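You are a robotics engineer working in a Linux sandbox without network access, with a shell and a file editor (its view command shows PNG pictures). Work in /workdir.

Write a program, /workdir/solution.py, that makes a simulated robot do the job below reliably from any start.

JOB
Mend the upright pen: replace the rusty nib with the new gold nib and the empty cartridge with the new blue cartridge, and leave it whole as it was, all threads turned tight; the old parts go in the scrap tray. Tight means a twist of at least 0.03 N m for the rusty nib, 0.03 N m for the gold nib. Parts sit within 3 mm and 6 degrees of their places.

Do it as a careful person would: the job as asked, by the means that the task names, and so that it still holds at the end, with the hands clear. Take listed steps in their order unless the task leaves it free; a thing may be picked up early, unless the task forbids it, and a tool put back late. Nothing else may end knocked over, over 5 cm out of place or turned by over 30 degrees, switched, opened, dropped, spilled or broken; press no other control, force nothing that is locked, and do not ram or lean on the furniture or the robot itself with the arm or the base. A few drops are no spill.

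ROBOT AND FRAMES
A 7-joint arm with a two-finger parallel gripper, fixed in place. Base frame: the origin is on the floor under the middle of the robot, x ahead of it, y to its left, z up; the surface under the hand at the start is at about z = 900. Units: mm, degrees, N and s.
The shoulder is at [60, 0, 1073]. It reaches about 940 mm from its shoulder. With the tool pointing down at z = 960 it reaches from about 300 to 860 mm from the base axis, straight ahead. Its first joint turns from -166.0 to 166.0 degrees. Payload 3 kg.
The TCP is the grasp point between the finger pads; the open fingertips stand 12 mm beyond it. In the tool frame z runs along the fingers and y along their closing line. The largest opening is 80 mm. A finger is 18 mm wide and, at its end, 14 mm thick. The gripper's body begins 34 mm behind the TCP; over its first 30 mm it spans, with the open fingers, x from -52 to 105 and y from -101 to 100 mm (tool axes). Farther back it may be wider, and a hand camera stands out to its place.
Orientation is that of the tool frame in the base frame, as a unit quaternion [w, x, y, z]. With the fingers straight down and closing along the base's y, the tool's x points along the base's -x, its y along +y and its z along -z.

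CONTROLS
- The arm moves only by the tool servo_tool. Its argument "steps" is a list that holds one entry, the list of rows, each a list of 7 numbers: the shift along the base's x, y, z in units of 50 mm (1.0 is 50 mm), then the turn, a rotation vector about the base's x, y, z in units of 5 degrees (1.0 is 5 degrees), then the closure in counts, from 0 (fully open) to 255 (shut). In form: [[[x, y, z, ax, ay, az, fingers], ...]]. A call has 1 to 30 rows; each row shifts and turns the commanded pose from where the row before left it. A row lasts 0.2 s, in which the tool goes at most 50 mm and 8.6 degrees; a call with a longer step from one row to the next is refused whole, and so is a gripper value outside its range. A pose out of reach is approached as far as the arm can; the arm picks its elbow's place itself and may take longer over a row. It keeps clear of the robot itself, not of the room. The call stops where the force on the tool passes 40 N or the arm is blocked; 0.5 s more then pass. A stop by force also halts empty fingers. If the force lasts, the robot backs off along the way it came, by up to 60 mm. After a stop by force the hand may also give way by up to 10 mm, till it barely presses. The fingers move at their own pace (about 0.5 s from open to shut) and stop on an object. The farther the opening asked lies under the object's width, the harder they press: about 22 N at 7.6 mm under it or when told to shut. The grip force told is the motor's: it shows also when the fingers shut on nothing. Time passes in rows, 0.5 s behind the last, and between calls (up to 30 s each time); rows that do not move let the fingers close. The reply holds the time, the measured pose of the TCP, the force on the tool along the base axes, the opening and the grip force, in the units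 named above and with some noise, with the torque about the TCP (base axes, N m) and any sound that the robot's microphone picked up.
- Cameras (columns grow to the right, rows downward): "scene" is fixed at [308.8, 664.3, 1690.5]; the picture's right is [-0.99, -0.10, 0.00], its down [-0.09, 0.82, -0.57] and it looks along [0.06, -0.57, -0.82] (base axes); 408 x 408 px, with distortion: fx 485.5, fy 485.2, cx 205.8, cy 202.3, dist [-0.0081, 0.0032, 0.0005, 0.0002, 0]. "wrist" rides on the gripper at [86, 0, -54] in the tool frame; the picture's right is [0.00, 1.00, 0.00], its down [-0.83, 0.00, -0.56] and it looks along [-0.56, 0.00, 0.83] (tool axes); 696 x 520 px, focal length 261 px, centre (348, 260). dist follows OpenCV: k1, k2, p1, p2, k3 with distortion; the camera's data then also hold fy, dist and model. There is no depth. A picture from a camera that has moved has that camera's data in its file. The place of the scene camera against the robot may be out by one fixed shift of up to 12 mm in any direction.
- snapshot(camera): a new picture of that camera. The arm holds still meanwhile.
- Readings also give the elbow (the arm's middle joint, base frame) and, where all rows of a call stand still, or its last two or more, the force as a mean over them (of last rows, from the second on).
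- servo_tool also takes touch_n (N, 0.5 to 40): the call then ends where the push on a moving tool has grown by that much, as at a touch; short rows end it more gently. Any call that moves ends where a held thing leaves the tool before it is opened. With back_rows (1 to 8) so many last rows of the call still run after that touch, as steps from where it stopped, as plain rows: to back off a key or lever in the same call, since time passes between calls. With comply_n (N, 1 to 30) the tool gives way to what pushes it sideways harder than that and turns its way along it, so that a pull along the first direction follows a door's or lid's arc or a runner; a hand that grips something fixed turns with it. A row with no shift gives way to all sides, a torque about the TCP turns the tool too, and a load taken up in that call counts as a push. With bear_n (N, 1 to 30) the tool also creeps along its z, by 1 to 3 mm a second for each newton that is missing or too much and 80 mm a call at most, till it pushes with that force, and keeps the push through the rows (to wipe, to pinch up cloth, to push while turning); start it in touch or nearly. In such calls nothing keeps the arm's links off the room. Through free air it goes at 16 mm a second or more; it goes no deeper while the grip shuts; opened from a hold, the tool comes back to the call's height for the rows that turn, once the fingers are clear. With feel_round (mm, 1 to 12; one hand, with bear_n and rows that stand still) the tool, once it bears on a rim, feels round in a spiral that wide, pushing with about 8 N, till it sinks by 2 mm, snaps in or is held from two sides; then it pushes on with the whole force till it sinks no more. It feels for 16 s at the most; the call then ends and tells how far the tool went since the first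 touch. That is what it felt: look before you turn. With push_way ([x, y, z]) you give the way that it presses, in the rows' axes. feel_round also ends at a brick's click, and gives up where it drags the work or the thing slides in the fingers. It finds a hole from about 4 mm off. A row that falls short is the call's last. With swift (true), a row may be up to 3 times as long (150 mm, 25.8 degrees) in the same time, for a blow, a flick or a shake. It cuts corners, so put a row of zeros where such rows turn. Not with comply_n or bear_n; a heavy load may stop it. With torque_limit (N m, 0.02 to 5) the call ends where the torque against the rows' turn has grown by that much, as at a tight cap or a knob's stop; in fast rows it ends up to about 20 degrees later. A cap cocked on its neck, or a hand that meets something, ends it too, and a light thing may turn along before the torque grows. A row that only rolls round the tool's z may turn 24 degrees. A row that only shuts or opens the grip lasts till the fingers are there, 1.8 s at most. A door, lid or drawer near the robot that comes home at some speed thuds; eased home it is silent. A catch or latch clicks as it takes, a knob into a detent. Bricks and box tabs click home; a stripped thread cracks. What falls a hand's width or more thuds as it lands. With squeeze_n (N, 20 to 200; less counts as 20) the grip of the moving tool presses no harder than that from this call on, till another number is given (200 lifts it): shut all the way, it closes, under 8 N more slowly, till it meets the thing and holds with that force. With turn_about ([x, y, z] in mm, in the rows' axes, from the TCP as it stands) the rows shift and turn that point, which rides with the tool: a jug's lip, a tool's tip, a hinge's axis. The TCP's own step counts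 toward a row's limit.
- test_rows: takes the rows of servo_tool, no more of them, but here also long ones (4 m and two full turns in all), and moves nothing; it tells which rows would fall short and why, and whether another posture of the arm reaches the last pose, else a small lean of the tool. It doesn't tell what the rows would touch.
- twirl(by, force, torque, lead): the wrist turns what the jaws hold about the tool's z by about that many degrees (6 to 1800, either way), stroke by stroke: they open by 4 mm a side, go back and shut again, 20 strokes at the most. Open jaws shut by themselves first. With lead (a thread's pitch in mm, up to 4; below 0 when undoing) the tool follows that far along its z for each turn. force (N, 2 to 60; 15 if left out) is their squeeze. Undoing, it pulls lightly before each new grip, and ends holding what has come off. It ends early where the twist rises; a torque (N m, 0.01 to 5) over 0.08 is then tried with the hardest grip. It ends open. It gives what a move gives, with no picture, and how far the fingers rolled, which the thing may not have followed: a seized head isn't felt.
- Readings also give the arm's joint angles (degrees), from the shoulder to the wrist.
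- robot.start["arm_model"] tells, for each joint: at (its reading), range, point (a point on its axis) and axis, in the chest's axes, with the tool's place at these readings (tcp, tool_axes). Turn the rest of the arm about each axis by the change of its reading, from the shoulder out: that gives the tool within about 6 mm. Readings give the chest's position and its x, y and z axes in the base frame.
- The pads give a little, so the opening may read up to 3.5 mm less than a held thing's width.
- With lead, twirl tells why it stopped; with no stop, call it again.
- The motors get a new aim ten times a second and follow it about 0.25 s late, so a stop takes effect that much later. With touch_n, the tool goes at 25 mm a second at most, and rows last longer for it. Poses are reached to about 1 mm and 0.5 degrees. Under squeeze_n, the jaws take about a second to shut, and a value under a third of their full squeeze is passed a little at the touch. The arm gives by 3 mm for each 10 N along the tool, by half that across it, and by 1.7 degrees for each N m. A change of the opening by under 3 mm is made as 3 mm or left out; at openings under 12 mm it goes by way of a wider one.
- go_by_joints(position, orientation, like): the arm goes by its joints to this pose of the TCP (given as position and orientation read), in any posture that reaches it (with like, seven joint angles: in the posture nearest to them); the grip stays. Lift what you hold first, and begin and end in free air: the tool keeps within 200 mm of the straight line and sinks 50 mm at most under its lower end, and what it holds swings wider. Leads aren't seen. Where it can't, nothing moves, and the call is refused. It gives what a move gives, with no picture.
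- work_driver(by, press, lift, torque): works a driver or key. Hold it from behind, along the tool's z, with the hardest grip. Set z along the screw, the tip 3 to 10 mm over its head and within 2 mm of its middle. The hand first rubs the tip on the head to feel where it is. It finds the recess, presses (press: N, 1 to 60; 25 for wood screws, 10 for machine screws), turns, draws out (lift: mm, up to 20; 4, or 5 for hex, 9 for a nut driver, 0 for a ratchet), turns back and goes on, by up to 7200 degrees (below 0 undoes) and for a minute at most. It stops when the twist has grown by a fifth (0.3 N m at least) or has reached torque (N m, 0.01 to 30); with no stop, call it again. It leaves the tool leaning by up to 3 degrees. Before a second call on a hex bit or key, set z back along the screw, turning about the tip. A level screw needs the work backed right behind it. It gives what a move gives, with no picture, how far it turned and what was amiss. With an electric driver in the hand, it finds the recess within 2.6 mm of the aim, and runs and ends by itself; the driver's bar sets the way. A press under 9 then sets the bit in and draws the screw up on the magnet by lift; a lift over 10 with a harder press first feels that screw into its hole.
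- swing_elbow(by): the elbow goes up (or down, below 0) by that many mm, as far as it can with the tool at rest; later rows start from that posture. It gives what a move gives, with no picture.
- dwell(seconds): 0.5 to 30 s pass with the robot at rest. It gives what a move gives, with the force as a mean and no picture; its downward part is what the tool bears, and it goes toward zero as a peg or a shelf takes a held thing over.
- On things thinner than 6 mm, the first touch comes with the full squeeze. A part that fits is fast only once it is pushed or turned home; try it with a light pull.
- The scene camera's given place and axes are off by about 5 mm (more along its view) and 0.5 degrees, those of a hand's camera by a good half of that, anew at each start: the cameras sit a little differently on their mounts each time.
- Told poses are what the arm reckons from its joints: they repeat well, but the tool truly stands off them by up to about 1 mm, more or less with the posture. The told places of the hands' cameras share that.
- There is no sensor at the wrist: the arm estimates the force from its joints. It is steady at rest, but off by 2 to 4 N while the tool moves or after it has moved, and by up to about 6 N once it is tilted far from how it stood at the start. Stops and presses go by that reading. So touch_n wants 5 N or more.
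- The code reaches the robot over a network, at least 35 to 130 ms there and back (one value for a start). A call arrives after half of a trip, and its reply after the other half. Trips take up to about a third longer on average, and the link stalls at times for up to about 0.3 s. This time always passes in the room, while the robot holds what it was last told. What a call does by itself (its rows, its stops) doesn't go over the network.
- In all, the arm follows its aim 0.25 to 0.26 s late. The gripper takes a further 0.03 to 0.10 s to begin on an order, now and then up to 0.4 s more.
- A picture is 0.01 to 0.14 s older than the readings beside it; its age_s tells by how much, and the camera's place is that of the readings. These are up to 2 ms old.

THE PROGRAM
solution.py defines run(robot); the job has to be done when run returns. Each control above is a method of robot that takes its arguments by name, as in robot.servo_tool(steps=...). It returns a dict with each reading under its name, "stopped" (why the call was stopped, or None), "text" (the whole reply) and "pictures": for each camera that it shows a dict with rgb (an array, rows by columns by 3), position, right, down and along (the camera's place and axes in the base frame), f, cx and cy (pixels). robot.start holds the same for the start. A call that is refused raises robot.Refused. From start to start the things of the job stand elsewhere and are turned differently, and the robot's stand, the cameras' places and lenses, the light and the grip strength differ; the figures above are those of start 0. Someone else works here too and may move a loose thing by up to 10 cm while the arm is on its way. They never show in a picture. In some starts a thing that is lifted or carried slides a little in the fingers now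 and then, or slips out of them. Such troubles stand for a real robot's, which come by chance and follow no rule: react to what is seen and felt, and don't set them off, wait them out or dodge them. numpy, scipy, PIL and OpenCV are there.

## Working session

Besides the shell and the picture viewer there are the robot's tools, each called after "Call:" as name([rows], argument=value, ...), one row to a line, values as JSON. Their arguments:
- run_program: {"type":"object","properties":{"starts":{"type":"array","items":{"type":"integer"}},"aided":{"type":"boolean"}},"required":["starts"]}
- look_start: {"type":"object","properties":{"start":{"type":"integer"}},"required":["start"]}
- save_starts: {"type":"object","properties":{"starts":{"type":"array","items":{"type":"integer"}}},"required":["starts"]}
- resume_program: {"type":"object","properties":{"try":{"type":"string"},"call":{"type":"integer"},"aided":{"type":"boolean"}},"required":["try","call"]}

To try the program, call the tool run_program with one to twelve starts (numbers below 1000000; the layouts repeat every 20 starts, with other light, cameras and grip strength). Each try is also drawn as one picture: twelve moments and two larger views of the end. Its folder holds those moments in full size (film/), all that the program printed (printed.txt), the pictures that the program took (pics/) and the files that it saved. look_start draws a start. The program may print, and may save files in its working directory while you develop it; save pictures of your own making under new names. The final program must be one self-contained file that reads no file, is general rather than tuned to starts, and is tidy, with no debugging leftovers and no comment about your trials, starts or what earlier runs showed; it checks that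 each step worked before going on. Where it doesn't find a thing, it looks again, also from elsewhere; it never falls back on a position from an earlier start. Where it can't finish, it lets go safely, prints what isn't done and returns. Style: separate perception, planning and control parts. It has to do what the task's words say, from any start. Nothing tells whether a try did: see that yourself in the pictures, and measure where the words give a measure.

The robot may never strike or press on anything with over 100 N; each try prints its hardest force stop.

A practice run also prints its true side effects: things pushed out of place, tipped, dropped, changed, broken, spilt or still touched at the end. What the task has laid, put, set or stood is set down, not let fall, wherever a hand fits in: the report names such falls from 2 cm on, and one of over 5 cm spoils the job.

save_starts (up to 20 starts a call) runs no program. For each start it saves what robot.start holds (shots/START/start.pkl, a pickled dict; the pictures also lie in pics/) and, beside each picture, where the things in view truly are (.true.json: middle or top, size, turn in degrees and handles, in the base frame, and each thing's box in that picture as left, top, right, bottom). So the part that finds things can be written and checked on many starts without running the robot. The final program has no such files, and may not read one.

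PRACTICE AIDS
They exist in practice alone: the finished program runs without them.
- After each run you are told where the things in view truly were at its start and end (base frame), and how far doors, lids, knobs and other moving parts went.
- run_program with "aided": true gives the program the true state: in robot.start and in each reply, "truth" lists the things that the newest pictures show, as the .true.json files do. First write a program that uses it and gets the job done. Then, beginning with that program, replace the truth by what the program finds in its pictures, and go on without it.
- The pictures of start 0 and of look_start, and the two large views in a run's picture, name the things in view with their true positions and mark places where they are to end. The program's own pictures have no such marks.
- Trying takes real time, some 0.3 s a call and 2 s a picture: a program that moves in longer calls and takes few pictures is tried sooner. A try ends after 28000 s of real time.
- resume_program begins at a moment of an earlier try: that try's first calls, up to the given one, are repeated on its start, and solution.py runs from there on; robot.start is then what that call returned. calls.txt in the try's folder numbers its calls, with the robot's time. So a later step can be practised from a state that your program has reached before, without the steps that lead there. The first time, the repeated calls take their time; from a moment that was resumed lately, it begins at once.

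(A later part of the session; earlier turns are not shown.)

```bash
cd /workdir; cat src/a_head.py src/b_see.py
```

```text
"""Mend the upright pen: new cartridge and gold nib in, the old ones into the scrap tray.

Units are mm, degrees, N and N m. Positions are in the robot's base frame unless a name says "tool".
The barrel stands loosely in its stand, so whenever a part has to be pulled or turned against it,
the hand leans the pen until the barrel binds in the stand's bore.
"""
from dataclasses import dataclass
from itertools import product

import cv2
import numpy as np
from scipy.ndimage import map_coordinates
from scipy.optimize import least_squares
from scipy.spatial import KDTree
from scipy.spatial.transform import Rotation


class Trouble(Exception):
    """A step of the job could not be done."""


class Lost(Trouble):
    """A carried part is neither in the fingers nor where it was to go."""


# ---------------------------------------------------------------------------------------------
# Sizes of the things
# ---------------------------------------------------------------------------------------------

@dataclass(frozen=True)
class Rod:
    """A stretch of a round thing as the camera sees it; with no length, the rim of a hole."""
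    colour: str
    radius: float
    low: float
    high: float


@dataclass(frozen=True)
class Part:
    """A part of the pen. It is gripped at hang above its foot, and its colour ends at trim above its foot.

    home is the foot's height in the pen.
    """
    name: str
    colour: str
    width: float
    length: float
    hang: float
    trim: float
    home: float

    @property
    def opening(self):
        """Opening that lets go of it; the thin-walled cap tends to cling to a pad."""
        return self.width + (30 if self is CAP else 14)

    def ends(self, foot, axis):
        return np.array([foot, foot + axis * self.length])


BENCH = 900.0
STAND_TOP = BLOCK_TOP = BENCH + 30
PIVOT = BENCH + 21                      # the pen leans about this height in the stand's bore
MOUTH = BENCH + 80                      # top of the barrel
LEDGE = MOUTH - 6                       # where the barrel narrows to the cartridge's bore
TRAY_FLOOR, TRAY_RIM = BENCH + 4, BENCH + 18
TRAY_HALF, STAND_HALF, BLOCK_HALF = np.array([[61.0, 46.0], [35.0, 30.0], [65.0, 22.0]])
THREAD_TURN = 1080.0                    # from the nib's first catch to its seat

CAP = Part("cap", "dark", 17, 74, 50, 5.5, MOUTH)
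OLD_NIB = Part("rusty nib", "dark", 12, 65, 33.5, 1, BENCH + 75)
NEW_NIB = Part("gold nib", "dark", 12, 65, 34.5, 1, BENCH + 75)
OLD_CARTRIDGE = Part("empty cartridge", "pale", 7, 72, 68.5, 0, BENCH + 26)
NEW_CARTRIDGE = Part("blue cartridge", "dark", 7, 72, 60, 2, BENCH + 26)

# How a loose part looks from its foot up, and the stretch whose colour tells it from the others.
SHAPES = {
    CAP: [Rod("ruddy", 8.5, 6.5, 72), Rod("gold", 8.5, 0, 6.5)],
    OLD_NIB: [Rod("dark", 6, 0, 32), Rod("rust", 6, 32, 41), Rod("dark", 3, 45, 60)],
    NEW_NIB: [Rod("dark", 6, 0, 32), Rod("gold", 6, 32, 41), Rod("dull", 3, 45, 60)],
    OLD_CARTRIDGE: [Rod("pale", 3.5, 0, 72)],
    NEW_CARTRIDGE: [Rod("cool", 3.5, 0, 72)],
}
MARKS = {CAP: ("red", 50), OLD_NIB: ("rust", 36.5), NEW_NIB: ("gold", 36.5), OLD_CARTRIDGE: ("pale", 36),
         NEW_CARTRIDGE: ("blue", 46)}

CAPPED_PEN = Rod("red", 8.5, MOUTH + 8, MOUTH + 62)
BARREL = Rod("red", 7.1, STAND_TOP + 11, STAND_TOP + 37)


@dataclass(frozen=True)
class Seat:
    """A hole in the spares block, this far along it, and how it looks with and without its part."""
    along: float
    floor: float
    filled: Rod
    empty: Rod


SEATS = {
    CAP: Seat(45, BENCH + 18, Rod("red", 8.5, BLOCK_TOP + 6, BLOCK_TOP + 48), Rod("dark", 9.4, BLOCK_TOP, BLOCK_TOP)),
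    NEW_CARTRIDGE: Seat(0, BENCH + 5, Rod("blue", 3.3, BLOCK_TOP + 6, BLOCK_TOP + 38),
                        Rod("dark", 4.3, BLOCK_TOP, BLOCK_TOP)),
    NEW_NIB: Seat(-45, BENCH + 25, Rod("dark", 6, BLOCK_TOP + 5, BLOCK_TOP + 20), Rod("dark", 5, BLOCK_TOP, BLOCK_TOP)),
}

TRAY_SPOTS = {OLD_NIB: 20, OLD_CARTRIDGE: -20}                      # along the tray
BLOCK_SPOTS = np.array([[23, 0, 0], [-23, 0, 0], [0, 13, 0], [0, -13, 0]])      # flat places between the seats

FINGERTIP = 12.3                        # beyond the TCP
FINGERTIP_ROW = 315                     # the hand shows below this row of the wrist camera's picture


# ---------------------------------------------------------------------------------------------
# Geometry
# ---------------------------------------------------------------------------------------------

UP = np.array([0.0, 0.0, 1.0])


def turn(vector):
    """Rotation matrix of a rotation vector in degrees."""
    return Rotation.from_rotvec(np.asarray(vector, float), degrees=True).as_matrix()


def turn_between(first, second):
    """Rotation vector in degrees, about the base axes, that takes one orientation to another."""
    return Rotation.from_matrix(second @ first.T).as_rotvec(degrees=True)


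def heading(angle):
    """Level unit vector at this angle from the base's x."""
    return np.array([np.cos(np.radians(angle)), np.sin(np.radians(angle)), 0.0])


def bearing(vector):
    """Angle of a vector's level part from the base's x."""
    return float(np.degrees(np.arctan2(vector[1], vector[0])))


def wrapped(angle, period=360.0):
    return (angle + period / 2) % period - period / 2


def at_height(point, z):
    return np.array([point[0], point[1], z], float)


def apart(first, second):
    """Level distance."""
    return np.linalg.norm((first - second)[..., :2], axis=-1)


def unit(vectors):
    return vectors / (np.linalg.norm(vectors, axis=-1, keepdims=True) + 1e-9)


def perimeter(middle, angle, half, count=20):
    """Points round a level rectangle whose first side runs at this angle."""
    sides = [(end, step) for end in (-1, 1) for step in np.linspace(-1, 1, count)]
    return middle + np.column_stack([np.vstack([sides, np.fliplr(sides)]) * half, [0] * 4 * count]) @ turn(UP * angle).T


def inside_by(points, middle, angle, half):
    """How far the outermost of these points is inside such a rectangle."""
    return (half - np.abs((points - middle) @ turn(UP * angle))[:, :2]).min()


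def hand_frame(yaw, pitch=0.0):
    """Tool axes with the fingers down, pitched about the closing line so that the camera rises."""
    return turn(UP * yaw) @ turn([0, pitch, 0]) @ np.diag([-1.0, 1.0, -1.0])


# ---------------------------------------------------------------------------------------------
# Perception
# ---------------------------------------------------------------------------------------------

def ramp(value, low, high):
    return np.clip((value - low) / (high - low), 0, 1)


def grid(centre, reach, step):
    """Places on the floor plane in a square round a point."""
    x, y = np.meshgrid(*[np.arange(-reach, reach + 1e-6, step)] * 2)
    return np.column_stack([x.ravel() + centre[0], y.ravel() + centre[1], np.zeros(x.size)])


def ring(radius, z, count=12):
    return np.array([heading(angle) * radius + UP * z for angle in np.arange(count) * 360 / count])


class View:
    """One picture and its camera. mount is the camera's shift and turn off its told place, hand the tool's pose."""

    def __init__(self, picture, mount=None, hand=None):
        self.mount, self.hand = np.zeros(6) if mount is None else mount, hand
        self.origin = np.array(picture["position"], float)
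        self.axes = np.column_stack([picture["right"], picture["down"], picture["along"]])
        self.focal, self.centre = picture["f"], np.array([picture["cx"], picture["cy"]])
        rgb = cv2.GaussianBlur(picture["rgb"].astype(np.float32), (0, 0), 0.7)
        red, green, blue = np.log(rgb + 6).transpose(2, 0, 1)
        self.maps = {
            "green": rgb[..., 1].copy(),
            "dark": -green,
            "dull": -blue,
            "pale": 2.5 * blue,
            "warm": red - blue,
            "cool": blue - red,
            "ruddy": 1.5 * (red - green),
            "red": ramp(red - green, 0.55, 0.8) * ramp(blue - green, -0.8, -0.5),
            "blue": ramp(blue - np.maximum(red, green), 0.2, 0.55),
            "gold": ramp(green - blue, 0.65, 0.95) * (1 - ramp(red - green, 0.55, 0.75)),
            "rust": ramp(red - green, 0.45, 0.65) * ramp(green - blue, 0.1, 0.35),
            "tint": np.hypot(red - green, blue - green),
        }

    def project(self, points, mount=None):
        """Pixels of points; NaN for points behind the camera."""
        mount = self.mount if mount is None else mount
        local = ((points - self.origin) @ self.axes - mount[:3]) @ turn(mount[3:])
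        depth = np.where(local[..., 2:] > 10, local[..., 2:], np.nan)
        return self.centre + self.focal * local[..., :2] / depth

    def at(self, name, pixels):
        """A map's values at pixels; NaN outside the picture."""
        flat = np.nan_to_num(pixels.reshape(-1, 2), nan=-9.0) - 0.5
        values = map_coordinates(self.maps[name], flat.T[::-1], order=1, cval=np.nan)
        return values.reshape(pixels.shape[:-1])

    def sample(self, name, points):
        return self.at(name, self.project(points))

    def across(self, points):
        """Level directions square to the lines of sight."""
        return unit(np.cross(UP, points - self.origin))


def mean_seen(values, least=0.5):
    """Mean over the first axis of what is in the picture; NaN where too little is."""
    values = np.asarray(values)
    seen = np.isfinite(values)
    mean = np.nansum(values, axis=0) / np.maximum(seen.sum(axis=0), 1)
    return np.where(seen.mean(axis=0) >= least, mean, np.nan)


def rod_score(view, rod, places):
    """How well a rod or a hole stands out from what is beside it, at each place; 1 at best."""
    if rod.low == rod.high:
        inside, beside = (mean_seen(view.sample(rod.colour, places + ring(radius, rod.low, 8)[:, None]), 1)
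                          for radius in (rod.radius / 2, rod.radius + 4))
        return np.clip(inside - beside, -1, 1)
    aside = view.across(places) * (1.6 * rod.radius + 3)
    axis = places + UP * np.linspace(rod.low, rod.high, 8)[:, None, None]
    beside = np.maximum(view.sample(rod.colour, axis + aside), view.sample(rod.colour, axis - aside))
    return mean_seen(np.clip(view.sample(rod.colour, axis) - beside, -1, 1), 0.9)


def spot_pen(views, near, reach):
    """The capped pen: a red bar that rises from a dark stand."""
    places = grid(near, reach, min(4, reach / 20))
    whole = Rod("red", 8, STAND_TOP + 4, CAP.home + CAP.length - 2)
    scores = np.nan_to_num(mean_seen([rod_score(view, whole, places) for view in views]))
    places, scores = places[scores > 0.3], scores[scores > 0.3]
    stand, bench = (mean_seen([mean_seen(view.sample("dark", places + points[:, None])) for view in views])
                    for points in (ring(24, STAND_TOP), ring(75, BENCH)))
    scores = np.nan_to_num(scores * ramp(stand - bench, 0.1, 0.5))
    return places[scores.argmax()] if np.any(scores > 0.3) else None


def spot_stand(views, pen):
    """Long direction of the pen's dark stand, which is that of its two bright screws."""
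    ways = ring(1, 0, 180)
    shown = [view.sample("pale", at_height(pen, STAND_TOP) + ways * by) for view in views for by in (-26, -24, 24, 26)]
    return bearing(ways[np.nansum(shown, axis=0).argmax()])


def spot_block(views, looks, near, reach, pen):
    """Middle and direction of the spares block, from the view that shows its row of seats best.

    looks pairs each seat's distance along the block with the rod that shows there.
    """
    step, found, least = 2.0, None, 0.5
    places = grid(near, reach, step)
    size = int(np.sqrt(len(places)))
    for view in views:
        maps = [np.nan_to_num(rod_score(view, rod, places) * (apart(places, pen) > 40)).reshape(size, size)
                for _, rod in looks]
        for angle in range(0, 360, 3):
            shifts = [np.rint(-heading(angle)[1::-1] * along / step).astype(int) for along, _ in looks]
            scores = np.mean([np.roll(scores, shift, (0, 1)) for scores, shift in zip(maps, shifts)], axis=0)
            if scores.max() > least:
                found, least = (places[scores.argmax()], heading(angle)), scores.max()
    return found


def outline(rod, place, radius, view):
    """Points on a rod's two sides, or on its rim if it has no length, with their outward and along directions."""
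    if rod.low == rod.high:
        out = ring(1, 0, 32)
        return at_height(place, rod.low) + out * radius, out, np.cross(UP, out)
    toward = view.origin[:2] - place[:2]
    angle = np.degrees(np.arccos(min(1, radius / np.linalg.norm(toward))))
    out = np.repeat([heading(bearing(toward) + angle), heading(bearing(toward) - angle)], 14, axis=0)
    heights = np.tile(np.linspace(rod.low, rod.high, 14), 2)
    return at_height(place, 0) + out * radius + UP * heights[:, None], out, np.tile(UP, (28, 1))


def find_edges(view, points, out, along, window, mount):
    """Near each point of a dark thing's outline, the pixel where the picture brightens outward."""
    pixels = view.project(points, mount)
    tangent = view.project(points + along, mount) - pixels
    tangent /= np.linalg.norm(tangent, axis=1, keepdims=True)
    normal = tangent[:, ::-1] * [1, -1]
    normal *= np.sign(np.sum(normal * (view.project(points + out, mount) - pixels), axis=1))[:, None]
    steps = np.arange(-window - 1, window + 1.01, 0.125)
    profile = np.mean([view.at("green", (pixels + tangent * k)[:, None] + normal[:, None] * steps[:, None])
                       for k in (-1, 0, 1)], axis=0)
    rise = np.nan_to_num(profile[:, 16:] - profile[:, :-16])
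    contrast = rise / np.nan_to_num(profile[:, :-16] + 15, nan=1)
    steps = steps[8:-8]
    near_peak = np.abs(steps - steps[contrast.argmax(axis=1)][:, None]) < 1.5
    offset = steps[np.where(near_peak, rise, 0).argmax(axis=1)]
    found = (contrast.max(axis=1) > 0.15) & (np.abs(offset) < window)
    return pixels + normal * offset[:, None], normal, found


@dataclass(frozen=True)
class Fit:
    """Places of fitted rods, their level shift per mm of height, and the least share of an outline that was seen."""
    places: list
    slope: np.ndarray
    share: float


def fit_rods(views, rods, places, calibrate=False, leaning=False):
    """Fit a rigid group of dark upright rods, first guessed at places, to the edges in several views.

    With calibrate, the camera's mount, which the views share, is corrected too; with leaning, the rods may lean.
    """
    mount = views[0].mount
    start = np.concatenate([mount, places[0][:2], [0, 0, 0], [rod.radius for rod in rods]])
    leeway = np.array(([3] * 3 + [0.3] * 3 if calibrate else [1e-3] * 6) + [20, 20, 10]
                      + [0.2 if leaning else 1e-5] * 2 + [0.3] * len(rods))
    pairs = [(k, view) for k in range(len(rods)) for view in views]

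    def place(values, k):
        return at_height(values[6:8], 0) + turn(UP * values[8]) @ (places[k] - places[0])

    def model(values, k, view):
        points, out, along = outline(rods[k], place(values, k), values[11 + k], view)
        return points + at_height(values[9:11], 0) * (points[:, 2:] - rods[k].low), out, along

    def misses(values):
        return [np.where(found, np.sum(normal * (edge - view.project(model(values, k, view)[0], values[:6])), axis=1),
                         np.nan) for (k, view), (edge, normal, found) in zip(pairs, edges)]

    values = start
    for window in (10, 6, 3, 2) if calibrate else (6, 3, 2):
        edges = [find_edges(view, *model(values, k, view), window, values[:6]) for k, view in pairs]
        values = start + leeway * least_squares(
            lambda x: np.concatenate([np.nan_to_num(np.concatenate(misses(start + leeway * x))), x]),
            (values - start) / leeway, loss="soft_l1", f_scale=window / 6).x
    share = np.array([np.mean(np.abs(miss) < 1) for miss in misses(values)]).reshape(len(rods), -1).mean(axis=1).min()
    if calibrate and share > 0.5:
        mount[:] = values[:6]
    return Fit([place(values, k) for k in range(len(rods))], at_height(values[9:11], 0), share)


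def spot_tray(views, near, reach):
    """Middle and long direction of the grey tray on the wooden bench."""
    step = 3.0
    places = grid(near, reach, step)
    greys = []
    for view in views:
        pixels = view.project(places + UP * (TRAY_FLOOR + 4))
        pixels[pixels[:, 1] > FINGERTIP_ROW] = np.nan
        warm, dark, tint = (view.at(name, pixels) for name in ("warm", "dark", "tint"))
        greys.append(ramp(np.nanmedian(warm) - warm, 0.15, 0.3) * (1 - ramp(tint, 0.25, 0.35))
                     * (1 - ramp(dark - np.nanmedian(dark), 0.9, 1.3)))
    grey = np.nan_to_num(mean_seen(greys, 0.01)).reshape(int(np.sqrt(len(places))), -1)
    cells = grid((0, 0), 105, step)
    angles, scores = range(0, 180, 3), []
    for angle in angles:
        beyond = (np.abs(cells @ turn(UP * angle))[:, :2] - TRAY_HALF).max(axis=1)
        inside, round_it = beyond < 4, (beyond > 7) & (beyond < 22)
        kernel = (inside / inside.sum() - round_it / round_it.sum()).reshape(int(np.sqrt(len(cells))), -1)
        scores.append(cv2.filter2D(grey, -1, kernel, borderType=cv2.BORDER_CONSTANT).ravel())
    k, cell = np.unravel_index(np.argmax(scores), np.shape(scores))
    return (places[cell], angles[k]) if scores[k][cell] > 0.6 else None


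def spot_bare(views, near):
    """Places round a point at which nothing but the bench's wood shows."""
    places = grid(near, 200, 20)
    points = places + np.vstack([ring(radius, BENCH, 16) for radius in (15, 30, 45)])[:, None]
    wooden = []
    for view in views:
        pixels = view.project(points)
        pixels[pixels[..., 1] > FINGERTIP_ROW] = np.nan
        warm, dark = (values - np.nanmedian(values) for values in (view.at("warm", pixels), view.at("dark", pixels)))
        wooden.append(np.hypot(warm, 0.7 * dark) < 0.22)
    return places[np.any(wooden, axis=0).all(axis=0)] + UP * BENCH


def spot_clip(views, cap, foot):
    """Direction in which the gold clip stands out from an upright cap whose foot is at this height."""
    ways = ring(1, 0, 72)
    scores = []
    for view in views:
        gold = mean_seen([view.sample("gold", cap + ways * 11 + UP * (foot + z)) for z in range(36, 62, 3)])
        scores.append(np.where(ways @ heading(bearing(view.origin - cap)) > -0.2, gold, np.nan))
    scores = np.nan_to_num(mean_seen(scores, 0.01))
    return bearing(scores ** 4 @ ways) if scores.max() > 0.3 else None


def colour_end(view, colour, start, way, lengths, aside):
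    """The first of these lengths along a line at which a colour ends, on the line and beside it."""
    line = start + way * lengths[:, None]
    shown = np.mean([view.sample(colour, line + aside * k) for k in (-1, -0.5, 0, 0.5, 1)], axis=0)
    before = np.interp(lengths - 4, lengths, shown)
    ends = lengths[before - shown > 0.55]
    return ends[0] if len(ends) else np.inf


def band_height(view, pen, axis=UP):
    """Height at which the barrel's red gives way to its gold band, with the pen leaning along axis."""
    front = at_height(pen, PIVOT) + heading(bearing(view.origin - pen)) * 6.5
    return PIVOT + colour_end(view, "red", front, axis, np.arange(21, 100, 0.25), view.across(front) * 3)


def spot_foot(views, part):
    """How far beyond the TCP the held part's foot is; infinite if that cannot be seen."""
    depths = np.arange(part.hang - 16, part.hang + 26, 0.25)
    return part.trim + min(colour_end(view, part.colour, pos + rot[:, 0] * part.width / 2, rot[:, 2], depths,
                                      rot[:, 1] * part.width / 8) for view in views for pos, rot in [view.hand])


def shape_score(view, rods, feet, axes, slack):
    """For each foot and axis, how well the sides and ends of these rods show within slack; 1 at best."""
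    def step(rod, edges, out):
        inside, outside = (view.sample(rod.colour, edges + out * by) for by in (-min(slack, rod.radius), slack))
        return np.tanh(1.2 * (inside - outside))

    aside, steps = unit(np.cross(axes, view.origin - feet)), []
    for rod in rods:
        line = feet + axes * np.linspace(rod.low + 2, rod.high - 2, int((rod.high - rod.low) / 12) + 2)[:, None, None]
        front = feet + np.cross(aside, axes) * rod.radius
        steps += list(np.minimum(*[step(rod, line + way * rod.radius, way) for way in (aside, -aside)]))
        steps += [step(rod, front + axes * rod.low, -axes), step(rod, front + axes * rod.high, axes)]
    return mean_seen(steps, 0.9)


def mark_score(views, part, taken):
    """A function that tells how well all views show a thin thing of the part's colour at points off the taken balls."""
    for view in views:
        size = 2 * int(part.width * view.focal / (view.origin[2] - BENCH - 90)) + 1
        view.maps["mark"] = cv2.morphologyEx(view.maps[MARKS[part][0]], cv2.MORPH_TOPHAT, np.ones((size, size)))
    tree = KDTree(taken[:, :3])

    def score(points):
        free = np.isinf(tree.query(points, distance_upper_bound=taken[:, 3].max() + 2)[0])
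        return free * np.nan_to_num(mean_seen([np.minimum(view.sample("mark", points), 1) for view in views], 0.7))

    return score


def climb(score, place, axis, freedom):
    """The best place and axis near these, by a narrowing random search; freedom scales the axis' changes."""
    random = np.random.default_rng(0)
    for spread in np.geomspace(4, 0.2, 14):
        shifts, tilts = random.normal(size=(2, 150, 3)) * spread
        tried = place + shifts, unit(axis + tilts * freedom / 25)
        scores = score(*tried, max(spread, 2))
        place, axis = (each[np.argsort(scores)[-8:]].mean(axis=0) for each in tried)
    return scores.max(), place, unit(axis)


def spot_part(views, part, near, reach, taken):
    """Foot and axis of a loose part that stands, lies level or, if that fits clearly better, leans."""
    def score(marks, axes, slack):
        feet = marks - axes * MARKS[part][1]
        scores = np.nan_to_num(mean_seen([shape_score(view, SHAPES[part], feet, axes, slack) for view in views]))
        return scores * (feet[:, 2] > BENCH - 8)

    marked = mark_score(views, part, taken)
    places = np.vstack([grid(near, reach, 3) + UP * z for z in np.arange(BENCH + part.width / 2, MOUTH + 60, 5)])
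    shown = marked(places)
    places = places[np.argsort(-shown)[:min(2000, 1 + np.count_nonzero(shown > shown.max() / 2))]]
    places = places[::len(places) // 400 + 1]
    slanting = unit(np.vstack([ring(1, rise, 30) for rise in (-0.3, 0.3, 1.2)]))
    found, least = None, 0.12
    for ways, freedom, weight in (UP[None], 0, 1), (ring(1, 0, 30), 1 - UP, 1), (slanting, 1, 0.88):
        marks, axes = np.repeat(places, len(ways), axis=0), np.tile(ways, (len(places), 1))
        scores = score(marks, axes, 4)
        for _ in range(3):
            best = scores.argmax()
            scores[(np.linalg.norm(marks - marks[best], axis=1) < 25) & (axes @ axes[best] > 0.9)] = -1
            fit, mark, axis = climb(score, marks[best], axes[best], freedom)
            fit *= weight * min(1, 2 * marked(mark + np.outer([-3, 0, 3], axis)).max())
            if fit > least:
                found, least = (mark - axis * MARKS[part][1], axis), fit
    return found


def resting(views, part, foot, axis):
    """A spotted pose made good: a standing foot is on a known level, and a cartridge's narrow neck is its top."""
    def width(view, along):
        line = foot + axis * along + unit(np.cross(axis, view.origin - foot)) * np.arange(-5, 5.1, 0.25)[:, None]
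        shown = view.sample(SHAPES[part][0].colour, line)
        return np.count_nonzero(shown > (min(shown[0], shown[-1]) + shown.max()) / 2)

    def narrowing(end, inward):
        return np.median([width(view, end + inward * (7 + by)) - width(view, end + inward * by)
                          for view in views for by in (1, 2, 3, 4)])

    if axis[2] > 0.99:
        return next((at_height(foot, level) for level in (BENCH, BLOCK_TOP) if abs(foot[2] - level) < 10), foot), UP
    if part in (OLD_CARTRIDGE, NEW_CARTRIDGE) and axis[2] < 0.5 and narrowing(0, 1) > narrowing(part.length, -1):
        foot, axis = foot + axis * part.length, -axis
    return foot + UP * max(0, BENCH + part.width / 2 - part.ends(foot, axis)[:, 2].min() - 3 * abs(axis[2])), axis
```

```bash
cd /workdir; cat src/c_plan.py src/d_arm.py
```

```text
# ---------------------------------------------------------------------------------------------
# Planning
# ---------------------------------------------------------------------------------------------

YAW_RANGE = (-108, 198)                 # of the hand, from the direction in which the arm points
LAY_PITCH = 45.0
HAND_BODY = np.array([[[-20, -98, -120], [20, 98, -34]],            # palm
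                      [[-55, -12, -120], [0, 12, -42]],             # plug
                      [[0, -13, -120], [75, 13, -66]],              # camera bracket
                      [[70, -13, -120], [106, 13, -45]],            # camera
                      [[-48, -48, -160], [95, 48, -104]],           # flange
                      [[-65, -100, -280], [65, 100, -160]]])        # wrist


def posts(places, radius, top):
    """Rows of x, y, z, radius: balls that fill upright obstacles."""
    heights = np.arange(top - radius, BENCH, -6.0)
    return np.array([[place[0], place[1], z, radius] for place in places for z in heights])


def clearance(pos, rot, opening, balls):
    """Least distance of the hand from the obstacles, and of its body from the bench."""
    reach = opening / 2
    fingers = [[[-9, -reach - 14, -12], [9, reach + 14, FINGERTIP]], [[-11, -reach - 24, -34], [11, reach + 24, -12]]]
    boxes = np.vstack([fingers, HAND_BODY])
    local = ((balls[:, :3] - pos) @ rot)[:, None]
    outside = np.maximum(np.maximum(boxes[:, 0] - local, local - boxes[:, 1]), 0)
    lowest = pos[2] + (HAND_BODY * rot[2]).min(axis=1).sum(axis=1).min()
    return float((np.linalg.norm(outside, axis=2) - balls[:, 3:]).min(initial=lowest - BENCH))


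def yaw_choices(side, step=3.0):
    return side + np.arange(YAW_RANGE[0], YAW_RANGE[1] + 1, step)


def choose_yaw(pos, side, opening, balls, wish, clip=None):
    """The yaw nearest to wish that leaves the hand room at pos, and keeps the pads off a cap's clip."""
    def cost(yaw):
        room = clearance(pos, hand_frame(yaw), opening, balls)
        on_clip = 0 if clip is None else max(0, abs(wrapped(yaw - clip, 180)) - 25)
        return 3 * max(0, 14 - room) + 30 * max(0, 4 - room) + 2 * on_clip + abs(yaw - wish) / 30

    yaw = min(yaw_choices(side), key=cost)
    if clearance(pos, hand_frame(yaw), opening, balls) < -6:
        raise Trouble("the hand has no room where it has to work")
    return yaw


def search_pattern(place, yaw, spread):
    """A place and six round it, first along the pads, which do not centre what they hold."""
    return [place] + [place + heading(yaw + angle) * spread for angle in (0, 180, 60, 240, 120, 300)]


def lean_cost(yaw, pitch, side):
    """A pitched wrist is best to the side: toward the robot it runs out of travel, beyond there may be tall things."""
    outward = np.cos(np.radians(yaw - side)) * pitch / LAY_PITCH
    return max(12 * outward, -40 * outward)


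def ranked(plans):
    """Plans without their leading costs, the cheapest first."""
    return [plan[1:] for plan in sorted(plans, key=lambda plan: plan[0])]


def laying_arc(part, hang, middle, yaw):
    """TCP places from where the slanting part's foot meets the tray's floor to where it nearly lies."""
    foot = at_height(middle, TRAY_FLOOR + part.width / 2) - heading(yaw) * part.length / 2
    flattest = np.degrees(np.arcsin(min(26 / hang, np.sin(np.radians(LAY_PITCH)))))
    slopes = np.radians(np.linspace(90 - LAY_PITCH, flattest, 8))
    return [foot + hang * (heading(yaw) * np.cos(slope) + UP * np.sin(slope)) for slope in slopes]


def laying_plans(part, hang, tray, spot, side, balls):
    """Yaws and arcs that lay a part, which hangs along the fingers, at this spot in the tray."""
    plans, balls = [], balls[balls[:, 2] > TRAY_RIM]
    for yaw in yaw_choices(side, 9):
        arc = laying_arc(part, hang, spot, yaw)
        inside = inside_by(spot + np.outer([-1, 1], heading(yaw)) * (part.length / 2 + part.width), *tray, TRAY_HALF)
        room = min(clearance(pos, hand_frame(yaw, LAY_PITCH), part.opening, balls) for pos in (arc[0], arc[-1]))
        if inside > 0 and room > 8:
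            plans.append((max(0, 25 - room) + max(0, 8 - inside) + lean_cost(yaw, LAY_PITCH, side), yaw, arc))
    return ranked(plans)


@dataclass(frozen=True)
class Pick:
    """Yaw, pitch and place of the hand; its opening before and in the hold; the part's foot and axis in the tool frame."""
    pose: tuple
    opening: float
    span: float
    foot: np.ndarray
    axis: np.ndarray

    @property
    def upright_pitch(self):
        """The hand's pitch at which the part's axis points up; None for a part held by its ends."""
        return None if abs(self.axis[1]) > 0.5 else float(np.degrees(np.arctan2(self.axis[0], -self.axis[2])))


def picking_plans(part, foot, axis, side, balls):
    """Ways to get the fingertips down beside a part, or round its two ends, however it lies.

    Shutting, the fingers turn it in line with the pads.
    """
    plans, top = [], min(part.hang, 60)
    for yaw, pitch in product(bearing(axis) + np.arange(-360, 541, 15), range(-20, 46, 5)):
        rot, skew = hand_frame(yaw, pitch), abs(axis @ heading(yaw + 90))
        if 0.8 < skew < 0.99 or not YAW_RANGE[0] <= yaw - side <= YAW_RANGE[1]:
            continue
        if skew > 0.8:
            held, span, opening, alongs = axis @ rot, part.length, 80, [part.length / 2]
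        else:
            held, span, alongs = unit(axis @ rot * [1, 0, 1]), part.width, np.arange(top, 9, -6)
            opening = (part.width + 18 * skew) / np.sqrt(1 - skew ** 2) + 10
        choices = []
        for along in alongs:
            pinched = foot + axis * along
            pos = pinched + UP * (np.abs(rot[2]) @ [9, 0, FINGERTIP] - part.width / 2 - 1)
            ends = part.ends((pinched - pos) @ rot - held * along, held)
            room = clearance(pos, rot, opening, balls[balls[:, 2] + balls[:, 3] > pinched[2] - part.width / 2 + 3])
            if room > 0.5 and ends[:, 2].min() - part.width / 2 > -36:
                cost = 3 * max(0, 8 - room) + abs(pitch) / 8 + (top - along) / 6 + 20 * skew ** 2
                choices.append((cost + lean_cost(yaw, pitch, side) / 4,
                                Pick((yaw, pitch, pos), opening, span, ends[0], held)))
        plans += sorted(choices, key=lambda choice: choice[0])[:1]
    return [pick for pick, in ranked(plans)]


def placing_plans(point, pitch, spots, side_of, opening, balls):
    """Yaws, pitches and TCP places that bring a point in the tool frame to one of these spots."""
    plans = []
    for spot in spots:
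        for yaw in yaw_choices(side_of(spot), 12):
            rot = hand_frame(yaw, pitch)
            room = clearance(spot - rot @ point, rot, opening, balls)
            if room > 4:
                cost = max(0, 15 - room) + lean_cost(yaw, pitch, side_of(spot))
                plans.append((cost, yaw, pitch, spot - rot @ point))
    return ranked(plans)

# ---------------------------------------------------------------------------------------------
# Control: the arm
# ---------------------------------------------------------------------------------------------

class Arm:
    """Turns poses into servo rows and keeps track of the commanded pose, which rows build on."""

    ROW_MM, ROW_DEG, MAX_ROWS = 50.0, 5.0, 30

    def __init__(self, robot):
        self.robot = robot
        self.closure, self.held = 0, None
        self.shoulder = np.add(robot.start["chest position"], robot.start["arm_model"]["point"][0])
        self.take(robot.start)
        self.aim_here()

    def take(self, reply):
        self.reply = reply
        self.pos = np.array(reply["position"], float)
        w, x, y, z = reply["orientation"]
        self.rot = Rotation.from_quat([x, y, z, w]).as_matrix()
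        self.force = np.array(reply.get("mean force", reply["wrist_force"]), float)
        self.width = reply["width"]

    def aim_here(self):
        self.aim_pos, self.aim_rot = self.pos.copy(), self.rot.copy()

    def side(self, point):
        """Direction in which a point lies from the shoulder."""
        return bearing(point - self.shoulder)

    @property
    def yaw(self):
        """The hand's turn about the vertical, counted through the whole range of the last joint."""
        rough = self.side(self.pos) - self.reply["joint angles"][6]
        return rough + wrapped(bearing(self.aim_rot[:, 1]) - 90 - rough)

    def follow(self, poses, rest=0, **options):
        """One row for each pose, then rows at rest. Tells whether nothing stopped the arm."""
        rows = []
        for pos, rot in poses:
            shift, twist = (pos - self.aim_pos) / self.ROW_MM, turn_between(self.aim_rot, rot) / self.ROW_DEG
            rows.append([*map(float, shift), *map(float, twist), self.closure])
            self.aim_pos, self.aim_rot = np.array(pos, float), rot
        rows += [[0.0] * 6 + [self.closure]] * rest
        for first in range(0, len(rows), self.MAX_ROWS):
            self.take(self.robot.servo_tool(steps=[rows[first:first + self.MAX_ROWS]], **options))
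            stopped = self.reply["stopped"] or "out of reach" in self.reply["text"]
            if stopped:
                self.aim_here()
            if self.held and self.width < 2.5:
                part, self.held = self.held, None
                raise Lost(f"the {part.name} slipped out of the fingers")
            if stopped:
                return False
        return True

    def line(self, pos=None, rot=None, step=25.0, start=None):
        """Poses along a straight line from the commanded pose (or from start)."""
        pos0, rot0 = start or (self.aim_pos, self.aim_rot)
        shift = np.zeros(3) if pos is None else pos - pos0
        twist = np.zeros(3) if rot is None else turn_between(rot0, rot)
        count = int(np.ceil(max(np.linalg.norm(shift) / step, np.linalg.norm(twist) / 8, 1e-6)))
        return [(pos0 + shift * k / count, turn(twist * k / count) @ rot0) for k in range(1, count + 1)]

    def move(self, pos=None, rot=None, step=25.0, rest=0, **options):
        return self.follow(self.line(pos, rot, step), rest, **options)

    def shift(self, by, step=25.0, rest=0, **options):
        return self.move(self.aim_pos + by, None, step, rest, **options)

    def roll(self, angle, advance=0.0, step=15.0):
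        """Turn about the tool's own axis (anticlockwise from above) while backing along it."""
        pos, rot, axis = self.aim_pos, self.aim_rot, -self.aim_rot[:, 2]
        count = max(1, int(np.ceil(abs(angle) / step)))
        return self.follow([(pos + axis * advance * k / count, turn(axis * angle * k / count) @ rot)
                            for k in range(1, count + 1)])

    def twirl(self, angle, torque):
        """Tighten what the jaws hold, and let go. Tells whether it took this torque and hardly turned."""
        self.take(self.robot.twirl(by=angle, force=60, torque=torque, lead=1.0))
        self.aim_here()
        return "rose to the torque" in str(self.reply["stopped"]) and abs(self.reply["fingers rolled"]) < 20

    def feel_round(self, width):
        """Bear on a rim and feel for the hole in a spiral this wide."""
        self.follow([], rest=3, bear_n=8, feel_round=width)
        self.aim_here()

    def can_reach(self, yaw, poses):
        """Whether the arm could turn to this yaw on its way to the first pose and go on through the others."""
        rows, (pos, rot) = [], (self.aim_pos, self.aim_rot)
        for k, (next_pos, next_rot) in enumerate(poses):
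            twist = turn_between(rot, next_rot) if k else UP * (yaw - self.yaw)
            rows.append([*map(float, (next_pos - pos) / self.ROW_MM), *map(float, twist / self.ROW_DEG), self.closure])
            pos, rot = next_pos, next_rot
        return "would fall short" not in self.robot.test_rows(steps=[rows])

    def by_joints(self, pos, yaw, like):
        x, y, z, w = Rotation.from_matrix(hand_frame(yaw)).as_quat()
        self.take(self.robot.go_by_joints(position=[*map(float, pos)], orientation=[*map(float, (w, x, y, z))],
                                          like=[*map(float, like)]))
        self.aim_here()
        if self.reply["stopped"]:
            raise Trouble("the arm was stopped on its way")

    def reach_out(self, pos, yaw):
        """Go to a pose high over the bench and stand there with the elbow upright."""
        side = self.side(pos)
        if self.can_reach(self.yaw, [(pos, self.aim_rot)]):
            self.move(pos)
        else:
            self.round_the_mast(side)
        self.by_joints(pos, yaw, [side, -10, 0, 115, 0, 77, side - yaw])

    def round_the_mast(self, side):
        """Back away from the mast on the robot's stand, fold the arm and swing it through to the front."""
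        def place(angle, radius):
            return self.shoulder + heading(angle) * radius + UP * 150

        self.shift(heading(bearing(self.pos - self.reply["elbow"]) + 90) * 150 - UP * 20)
        self.by_joints(place(190, 410) - UP * 25, 80, [120, -40, 50, 125, 35, 95, 110])
        for angle in (160, side):
            self.by_joints(place(angle, 110), angle - 90, [angle, -81, 0, 148, 0, 113, 90])

    def travel(self, pos, yaw, height, pitch=0.0):
        """Rise to this height, cross to above pos while turning to this yaw, pitch the hand and sink to pos."""
        height = max(height, pos[2])
        yaw0 = self.yaw
        poses = self.line(at_height(self.aim_pos, max(height, self.aim_pos[2])))
        poses += self.line(None, hand_frame(yaw0), start=poses[-1])
        start, way = poses[-1][0], at_height(pos, height) - poses[-1][0]
        count = int(np.ceil(max(np.linalg.norm(way) / 30, abs(yaw - yaw0) / 8, 1)))
        poses += [(start + way * k, hand_frame(yaw0 + (yaw - yaw0) * k)) for k in np.arange(1, count + 1) / count]
        if pitch:
            poses += self.line(None, hand_frame(yaw, pitch), start=poses[-1])
        poses += self.line(pos, start=poses[-1])
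        if not self.follow(poses, rest=1):
            raise Trouble("the arm could not get to where it has to work")

    def settle(self, pos, rot, tip=0.0, within=0.7):
        """In free air, creep until the point this far along the fingers is where that pose puts it."""
        goal = pos + rot[:, 2] * tip
        for _ in range(6):
            miss = goal - (self.pos + self.rot[:, 2] * tip)
            twist = turn_between(self.rot, rot)
            if np.linalg.norm(miss[:2]) < within and abs(miss[2]) < 1 and np.linalg.norm(twist) < 0.7:
                break
            twist = twist * (np.linalg.norm(twist) > 0.45)
            swing = np.cross(np.radians(twist), self.rot[:, 2] * tip)
            self.move(self.aim_pos + 0.6 * (miss - swing), turn(twist) @ self.aim_rot, rest=1)
        self.aim_pos, self.aim_rot = self.pos + miss, self.rot.copy()

    def open(self, width):
        """Set the opening; fingers that cling to what they held are asked for more."""
        for asked in range(int(width), 81, 8):
            self.closure = int(round(255 * (1 - asked / 80)))
            self.follow([], rest=2)
            if self.width > width - 3:
                return
        raise Trouble("the fingers do not open")

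    def shut(self):
        self.closure = 255
        self.follow([], rest=4)
```

```bash
cd /workdir; sed -n 1,350p src/e_job.py
```

```text
# ---------------------------------------------------------------------------------------------
# Control: the job
# ---------------------------------------------------------------------------------------------

class Job:
    """The steps of the repair, and what is known about where things stand."""

    STROKE = 250.0

    def __init__(self, robot):
        self.robot, self.arm = robot, Arm(robot)
        self.mount = np.zeros(6)
        self.pen = self.socket = self.stand = self.block = self.tray = self.bare = self.clip = None
        self.pen_top = CAP.home + CAP.length
        self.seated = {NEW_CARTRIDGE, NEW_NIB}
        self.scrapped, self.left_out = [], []
        self.hang = self.clip_turn = 0.0

    # ---- what stands where ----

    def seat(self, part):
        middle, way = self.block
        return middle + way * SEATS[part].along

    def seat_look(self, part):
        return SEATS[part].filled if part in self.seated else SEATS[part].empty

    @property
    def back(self):
        """Way to the back of the bench, to which the stand is square."""
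        way = heading(self.stand + 90)
        return way * np.sign(way @ (self.pen - self.arm.shoulder))

    def tray_spot(self, part):
        middle, angle = self.tray
        return at_height(middle, TRAY_FLOOR + part.width / 2) + heading(angle) * TRAY_SPOTS.get(part, 0)

    def standing(self):
        """Balls that fill the parts in the spares block."""
        return [posts([self.seat(part)], part.width / 2 + 2, SEATS[part].floor + part.length) for part in self.seated]

    def obstacles(self, but=None):
        """Everything that stands up from the bench, except what stands at the place but."""
        middle, way = self.block
        things = [posts([self.pen], 10, self.pen_top), *self.standing(), *self.scrapped,
                  posts(perimeter(self.socket, self.stand, STAND_HALF - 3, 10), 4, STAND_TOP),
                  posts(perimeter(middle, bearing(way), BLOCK_HALF - 3), 4, BLOCK_TOP),
                  posts(perimeter(*self.tray, TRAY_HALF + 2), 4, TRAY_RIM)]
        return np.vstack([balls for balls in things if but is None or apart(balls[:, :3], but).max() > 8])

    @property
    def cruise(self):
        """Height at which the hand and what it holds pass over everything."""
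        tallest = max(self.pen_top, SEATS[NEW_NIB].floor + NEW_NIB.length)
        return max(BENCH + 165, tallest + (self.hang + 25 if self.arm.held else FINGERTIP + 16))

    def easy_yaw(self, place):
        """The hand's yaw, or the nearest one that is well within the wrist's range at this place."""
        side = self.arm.side(place)
        return float(np.clip(self.arm.yaw, side - 90, side + 180))

    # ---- looking ----

    def look(self):
        return View(self.robot.snapshot(camera="wrist")["pictures"]["wrist"], self.mount, (self.arm.pos, self.arm.rot))

    def look_from(self, place, yaws, higher=0.0):
        views = []
        for yaw in yaws:
            self.arm.travel(at_height(place, self.cruise + higher), yaw, self.cruise)
            views.append(self.look())
        return views

    def look_round(self, place, higher=0.0):
        """Views from above a place from four sides."""
        yaws = self.arm.side(place) + np.array([-90, 0, 90, 180])
        return self.look_from(place, yaws if self.arm.yaw < yaws.mean() else yaws[::-1], higher)

    def look_twice(self, place, yaw):
        """Views from above a place from two sides, the last at this yaw."""
        firsts = [first for first in (yaw - 80, yaw + 80) if YAW_RANGE[0] < first - self.arm.side(place) < YAW_RANGE[1]]
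        return self.look_from(place, [min(firsts, key=lambda first: abs(first - self.arm.yaw)), yaw])

    def find_pen(self):
        """Get a rough place on which two pictures agree, then measure the pen from above."""
        arm = self.arm
        hint = spot_pen([View(self.robot.start["pictures"]["scene"])], arm.shoulder, 850)
        guesses = [] if hint is None else [hint]
        for side in [arm.side(guess) for guess in guesses] + [50, 75, 25, 0, -25, -50, -75]:
            arm.reach_out(at_height(arm.shoulder + heading(side) * 350, BENCH + 330), side)
            pen = spot_pen([self.look()], arm.pos, 450)
            if pen is None:
                continue
            if any(apart(pen, guess) < 45 for guess in guesses):
                views = self.look_round(pen)
                pen = spot_pen(views, pen, 30)
                if pen is not None:
                    fit = fit_rods(views, [CAPPED_PEN, BARREL], [pen, pen], calibrate=True)
                    self.pen = self.socket = fit.places[0]
                    self.stand = spot_stand(views, self.pen)
                    self.clip = spot_clip(views, self.pen, CAP.home)
                    if fit.share > 0.5 and self.clip is not None:
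                        return views
            else:
                guesses.append(pen)
        raise Trouble("the pen was not found")

    def block_looks(self):
        return [(SEATS[part].along, self.seat_look(part)) for part in SEATS]

    def measure_block(self, near):
        """From right above. Tells whether the block is there, with its seats filled as they should be."""
        views, looks = self.look_round(near), self.block_looks()
        rough = spot_block(views, looks, near, 80, self.pen)
        for way in (rough[1], -rough[1]) if rough else ():
            fit = fit_rods(views, [rod for _, rod in looks], [rough[0] + way * along for along, _ in looks], True)
            if fit.share > 0.5:
                self.block = fit.places[1], heading(bearing(fit.places[0] - fit.places[1]))
                return True
        return False

    def find_block(self, views, near):
        """Find the spares block in these views or else from higher up."""
        for higher in (90, 170, None):
            rough = spot_block(views, self.block_looks(), near, 330, self.pen)
            if rough and self.measure_block(rough[0]):
                return
            if higher:
                views = self.look_round(near, higher)
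        raise Trouble("the spares block was not found")

    def find_tray(self, views, near):
        """Find the tray in these views or else from higher up."""
        for higher in (90, 170, None):
            tray = spot_tray(views, near, 330)
            if tray:
                self.tray = tray
                return
            if higher:
                views = self.look_round(near, higher)
        raise Trouble("the scrap tray was not found")

    def spot_loose(self, views, part, near, reach):
        """Foot and axis of a part that rests on something low or on the pen."""
        pose = spot_part(views, part, near, reach, np.vstack([posts([self.pen], 10, MOUTH + 4), *self.standing()]))
        rests = pose and (part.ends(*pose)[:, 2].min() < STAND_TOP + 22 or apart(pose[0], self.pen) < 8)
        return pose if rests else None

    def find_loose(self, part, near):
        """Foot and axis of a part that is somewhere round this place, and close views of it."""
        for place, higher in (near, 60), (near, 170), (self.block[0], 60), (self.tray[0], 60), (self.pen, 170):
            pose = self.spot_loose(self.look_round(place, higher), part, place, 190 + higher)
            for _ in range(3):
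                if pose is None:
                    break
                rough = part.ends(*pose)
                views = self.look_round(rough.mean(axis=0), max(0, rough[:, 2].max() + 35 - self.cruise))
                pose = self.spot_loose(views, part, rough.mean(axis=0), 60)
                if pose and apart(part.ends(*pose).mean(axis=0), rough.mean(axis=0)) < 15:
                    return *resting(views, part, *pose), views
        raise Trouble(f"the {part.name} got lost and was not found again")

    def in_tray(self, part, foot, axis):
        return inside_by(part.ends(foot, axis), *self.tray, TRAY_HALF) > -4

    def seen_in_tray(self, part):
        self.measure_tray()
        middle = self.tray[0]
        pose = self.spot_loose(self.look_twice(middle, self.easy_yaw(middle)), part, middle, 80)
        if pose is None or not self.in_tray(part, *pose):
            return False
        self.scrapped.append(np.column_stack([np.linspace(*part.ends(*pose), 12), [part.width / 2] * 12]))
        return True

    def measure_tray(self):
        """From right above, since it may have been moved."""
        for _ in range(3):
            middle = self.tray[0]
            views = self.look_from(middle, [self.easy_yaw(middle)])
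            self.find_tray(views, middle)
            if apart(self.tray[0], middle) < 20:
                return
        raise Trouble("the scrap tray does not stay where it was seen")

    def measure_seat(self, part, clip=None):
        """Place of a seat in the block, or of the part in it, and the yaw to work there at."""
        for _ in range(3):
            place = self.seat(part)
            yaw = choose_yaw(at_height(place, SEATS[part].floor + part.hang), self.arm.side(place), part.opening,
                             self.obstacles(but=place), self.arm.yaw, clip)
            views = self.look_twice(place, yaw)
            self.measure_held(views)
            fit = fit_rods(views, [self.seat_look(part)], [place])
            if fit.share > 0.6 and apart(fit.places[0], place) < 4:
                return fit.places[0], yaw
            self.find_block(views, place)
        raise Trouble(f"the place of the {part.name} in the spares block was not found")

    def measure_barrel(self, yaw):
        """The barrel has play in the stand, so it is measured anew each time. If it leans, returns which way."""
        for look in (lambda: self.look_twice(self.socket, yaw), lambda: self.look_round(self.socket)):
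            views = look()
            self.measure_held(views)
            fit = fit_rods(views, [BARREL], [self.socket], leaning=True)
            lean = fit.places[0] + fit.slope * (MOUTH - BARREL.low) - self.socket
            leans = np.linalg.norm(lean) > 2.4 and not self.arm.held
            if not leans:
                fit = fit_rods(views, [BARREL], fit.places)
            if fit.share > 0.5 and apart(fit.places[0], self.socket) < 4:
                self.pen = fit.places[0]
                return lean if leans else None
        raise Trouble("the barrel does not stand in its stand")

    def measure_held(self, views):
        """Note the new hang of a carried part if it has slid."""
        if self.arm.held:
            hang = spot_foot(views, self.arm.held)
            if 3.5 < abs(hang - self.hang) < np.inf:
                self.hang = hang

    # ---- handling ----

    def holds(self, part):
        return -2.5 < self.arm.width - part.width < 1.8

    @property
    def foot(self):
        """Height of the held part's foot."""
        return self.arm.pos[2] - self.hang

    def grip(self, part, pos, yaw):
        """Come down round a standing part and shut the fingers. Tells whether they hold it."""
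        arm = self.arm
        arm.open(part.width + 14)
        over = at_height(pos, pos[2] - part.hang + part.length + FINGERTIP + 10)
        arm.travel(over, yaw, self.cruise if apart(arm.pos, pos) > 5 else over[2])
        if arm.move(pos, step=5, touch_n=10):
            arm.settle(pos, hand_frame(yaw))
            arm.shut()
            if self.holds(part):
                return True
            arm.open(part.width + 14)
        arm.move(over)
        return False

    def lift(self, part):
        """Carry the gripped part straight up, clear of everything."""
        self.arm.held, self.hang = part, part.hang
        self.arm.move(at_height(self.arm.aim_pos, self.cruise), step=12)

    def release(self, part):
        self.arm.held = None
        self.arm.open(part.opening)

    def lean(self, force, angle, limit):
        """Tip the gripped pen along the closing line, from this angle on, until it binds with this force."""
        arm = self.arm
        pivot, pos, rot, way = at_height(self.pen, PIVOT), arm.aim_pos, arm.aim_rot, arm.aim_rot[:, 1]
        unloaded = arm.force @ way
        while True:
            tip = turn(np.cross(UP, way) * angle)
            arm.move(pivot + tip @ (pos - pivot), tip @ rot, step=3, rest=2)
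            if unloaded - arm.force @ way >= force or angle >= limit:
                return angle
            angle += 0.75

    def straighten(self):
        """Undo a lean."""
        height = PIVOT + np.linalg.norm(self.arm.aim_pos - at_height(self.pen, PIVOT))
        self.arm.move(at_height(self.pen, height), hand_frame(self.arm.yaw), step=3)

    def band(self):
        """Height of the barrel's band; a leaning hand tips the barrel about half as far as itself."""
        return band_height(self.look(), self.pen, (UP - self.arm.aim_rot[:, 2]) / 2)

    def regrip(self, part, angle, height):
        """Let go of a part in the pen, roll back by this angle and grip it again."""
        arm = self.arm
        yaw = arm.yaw + angle
        arm.open(part.width + 14)
        arm.roll(angle, step=22)
        arm.settle(at_height(self.pen, height), hand_frame(yaw))
        arm.shut()
        if not self.holds(part):
            raise Trouble(f"the {part.name} could not be gripped again")

    def lower(self, place, yaw, start, end, force):
        """Lower the held part's foot from one height toward another, until it meets with this force."""
        arm, over = self.arm, at_height(place, start + self.hang)
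        if apart(arm.pos, place) > 6 or self.foot > start + 6:
            arm.travel(over, yaw, self.cruise)
        else:
            arm.move(at_height(arm.aim_pos, over[2]))
        arm.settle(over, hand_frame(yaw), self.hang, within=0.45)
        arm.move(at_height(arm.aim_pos, end + self.hang - 2 - 0.3 * force), step=2, touch_n=force)

    def lower_onto_pen(self, yaw, passed, force=7):
        """Lower the held part onto the pen until its foot is under this height; if it lands sooner, try beside."""
        for spread in (1.2, 1.6, 2.4):
            self.measure_barrel(yaw)
            start = self.pen_top + 8
            for aim in search_pattern(self.pen, yaw, spread):
                self.lower(aim, yaw, start, passed, force)
                if self.foot < passed:
                    self.arm.held = None
                    return
                start = self.foot + 4
        raise Trouble(f"the {self.arm.held.name} does not go onto the pen")

    def park_cap(self):
        """Stand the held cap in its close hole in the spares block, and see that it stays there."""
        floor = SEATS[CAP].floor
        for _ in range(5):
            hole, yaw = self.measure_seat(CAP)
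            self.lower(hole, yaw, BLOCK_TOP + 8, floor - 4, 7)
            if self.foot > floor + 6:
                self.arm.feel_round(3)
            if self.foot < floor + 6:
                self.release(CAP)
                self.seated.add(CAP)
                if self.measure_block(self.block[0]):
                    return
                self.seated.remove(CAP)
                raise Lost("the cap does not stand in the spares block")
        raise Trouble("the cap does not go into the spares block")

    def stand_pen(self, yaw):
        """Measure the pen, and set it upright between the flat pads should it have been left leaning."""
        arm, grip = self.arm, at_height(self.socket, max(LEDGE, self.pen_top - 28))
        for _ in range(4):
            lean = self.measure_barrel(yaw)
            if lean is None:
                return
            across = min(yaw_choices(arm.side(self.socket)),
                         key=lambda choice: abs(wrapped(choice - bearing(lean) - 90, 180)) + abs(choice - yaw) / 30)
            arm.open(46)
            arm.travel(at_height(grip, self.pen_top + FINGERTIP + 8), across, arm.aim_pos[2])
            arm.move(grip, step=5, touch_n=10)
            arm.settle(grip, hand_frame(across), within=0.45)
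            arm.shut()
            arm.shift(-UP * 8, step=1, touch_n=5)
            arm.open(46)
        raise Trouble("the pen does not stay upright")

    def push_down(self, height, force, step=1.5):
        """Sink until the push has grown to this force, expected with the TCP at this height."""
        self.arm.move(at_height(self.arm.aim_pos, height - 8 - 0.3 * force), step=step, touch_n=force)
```

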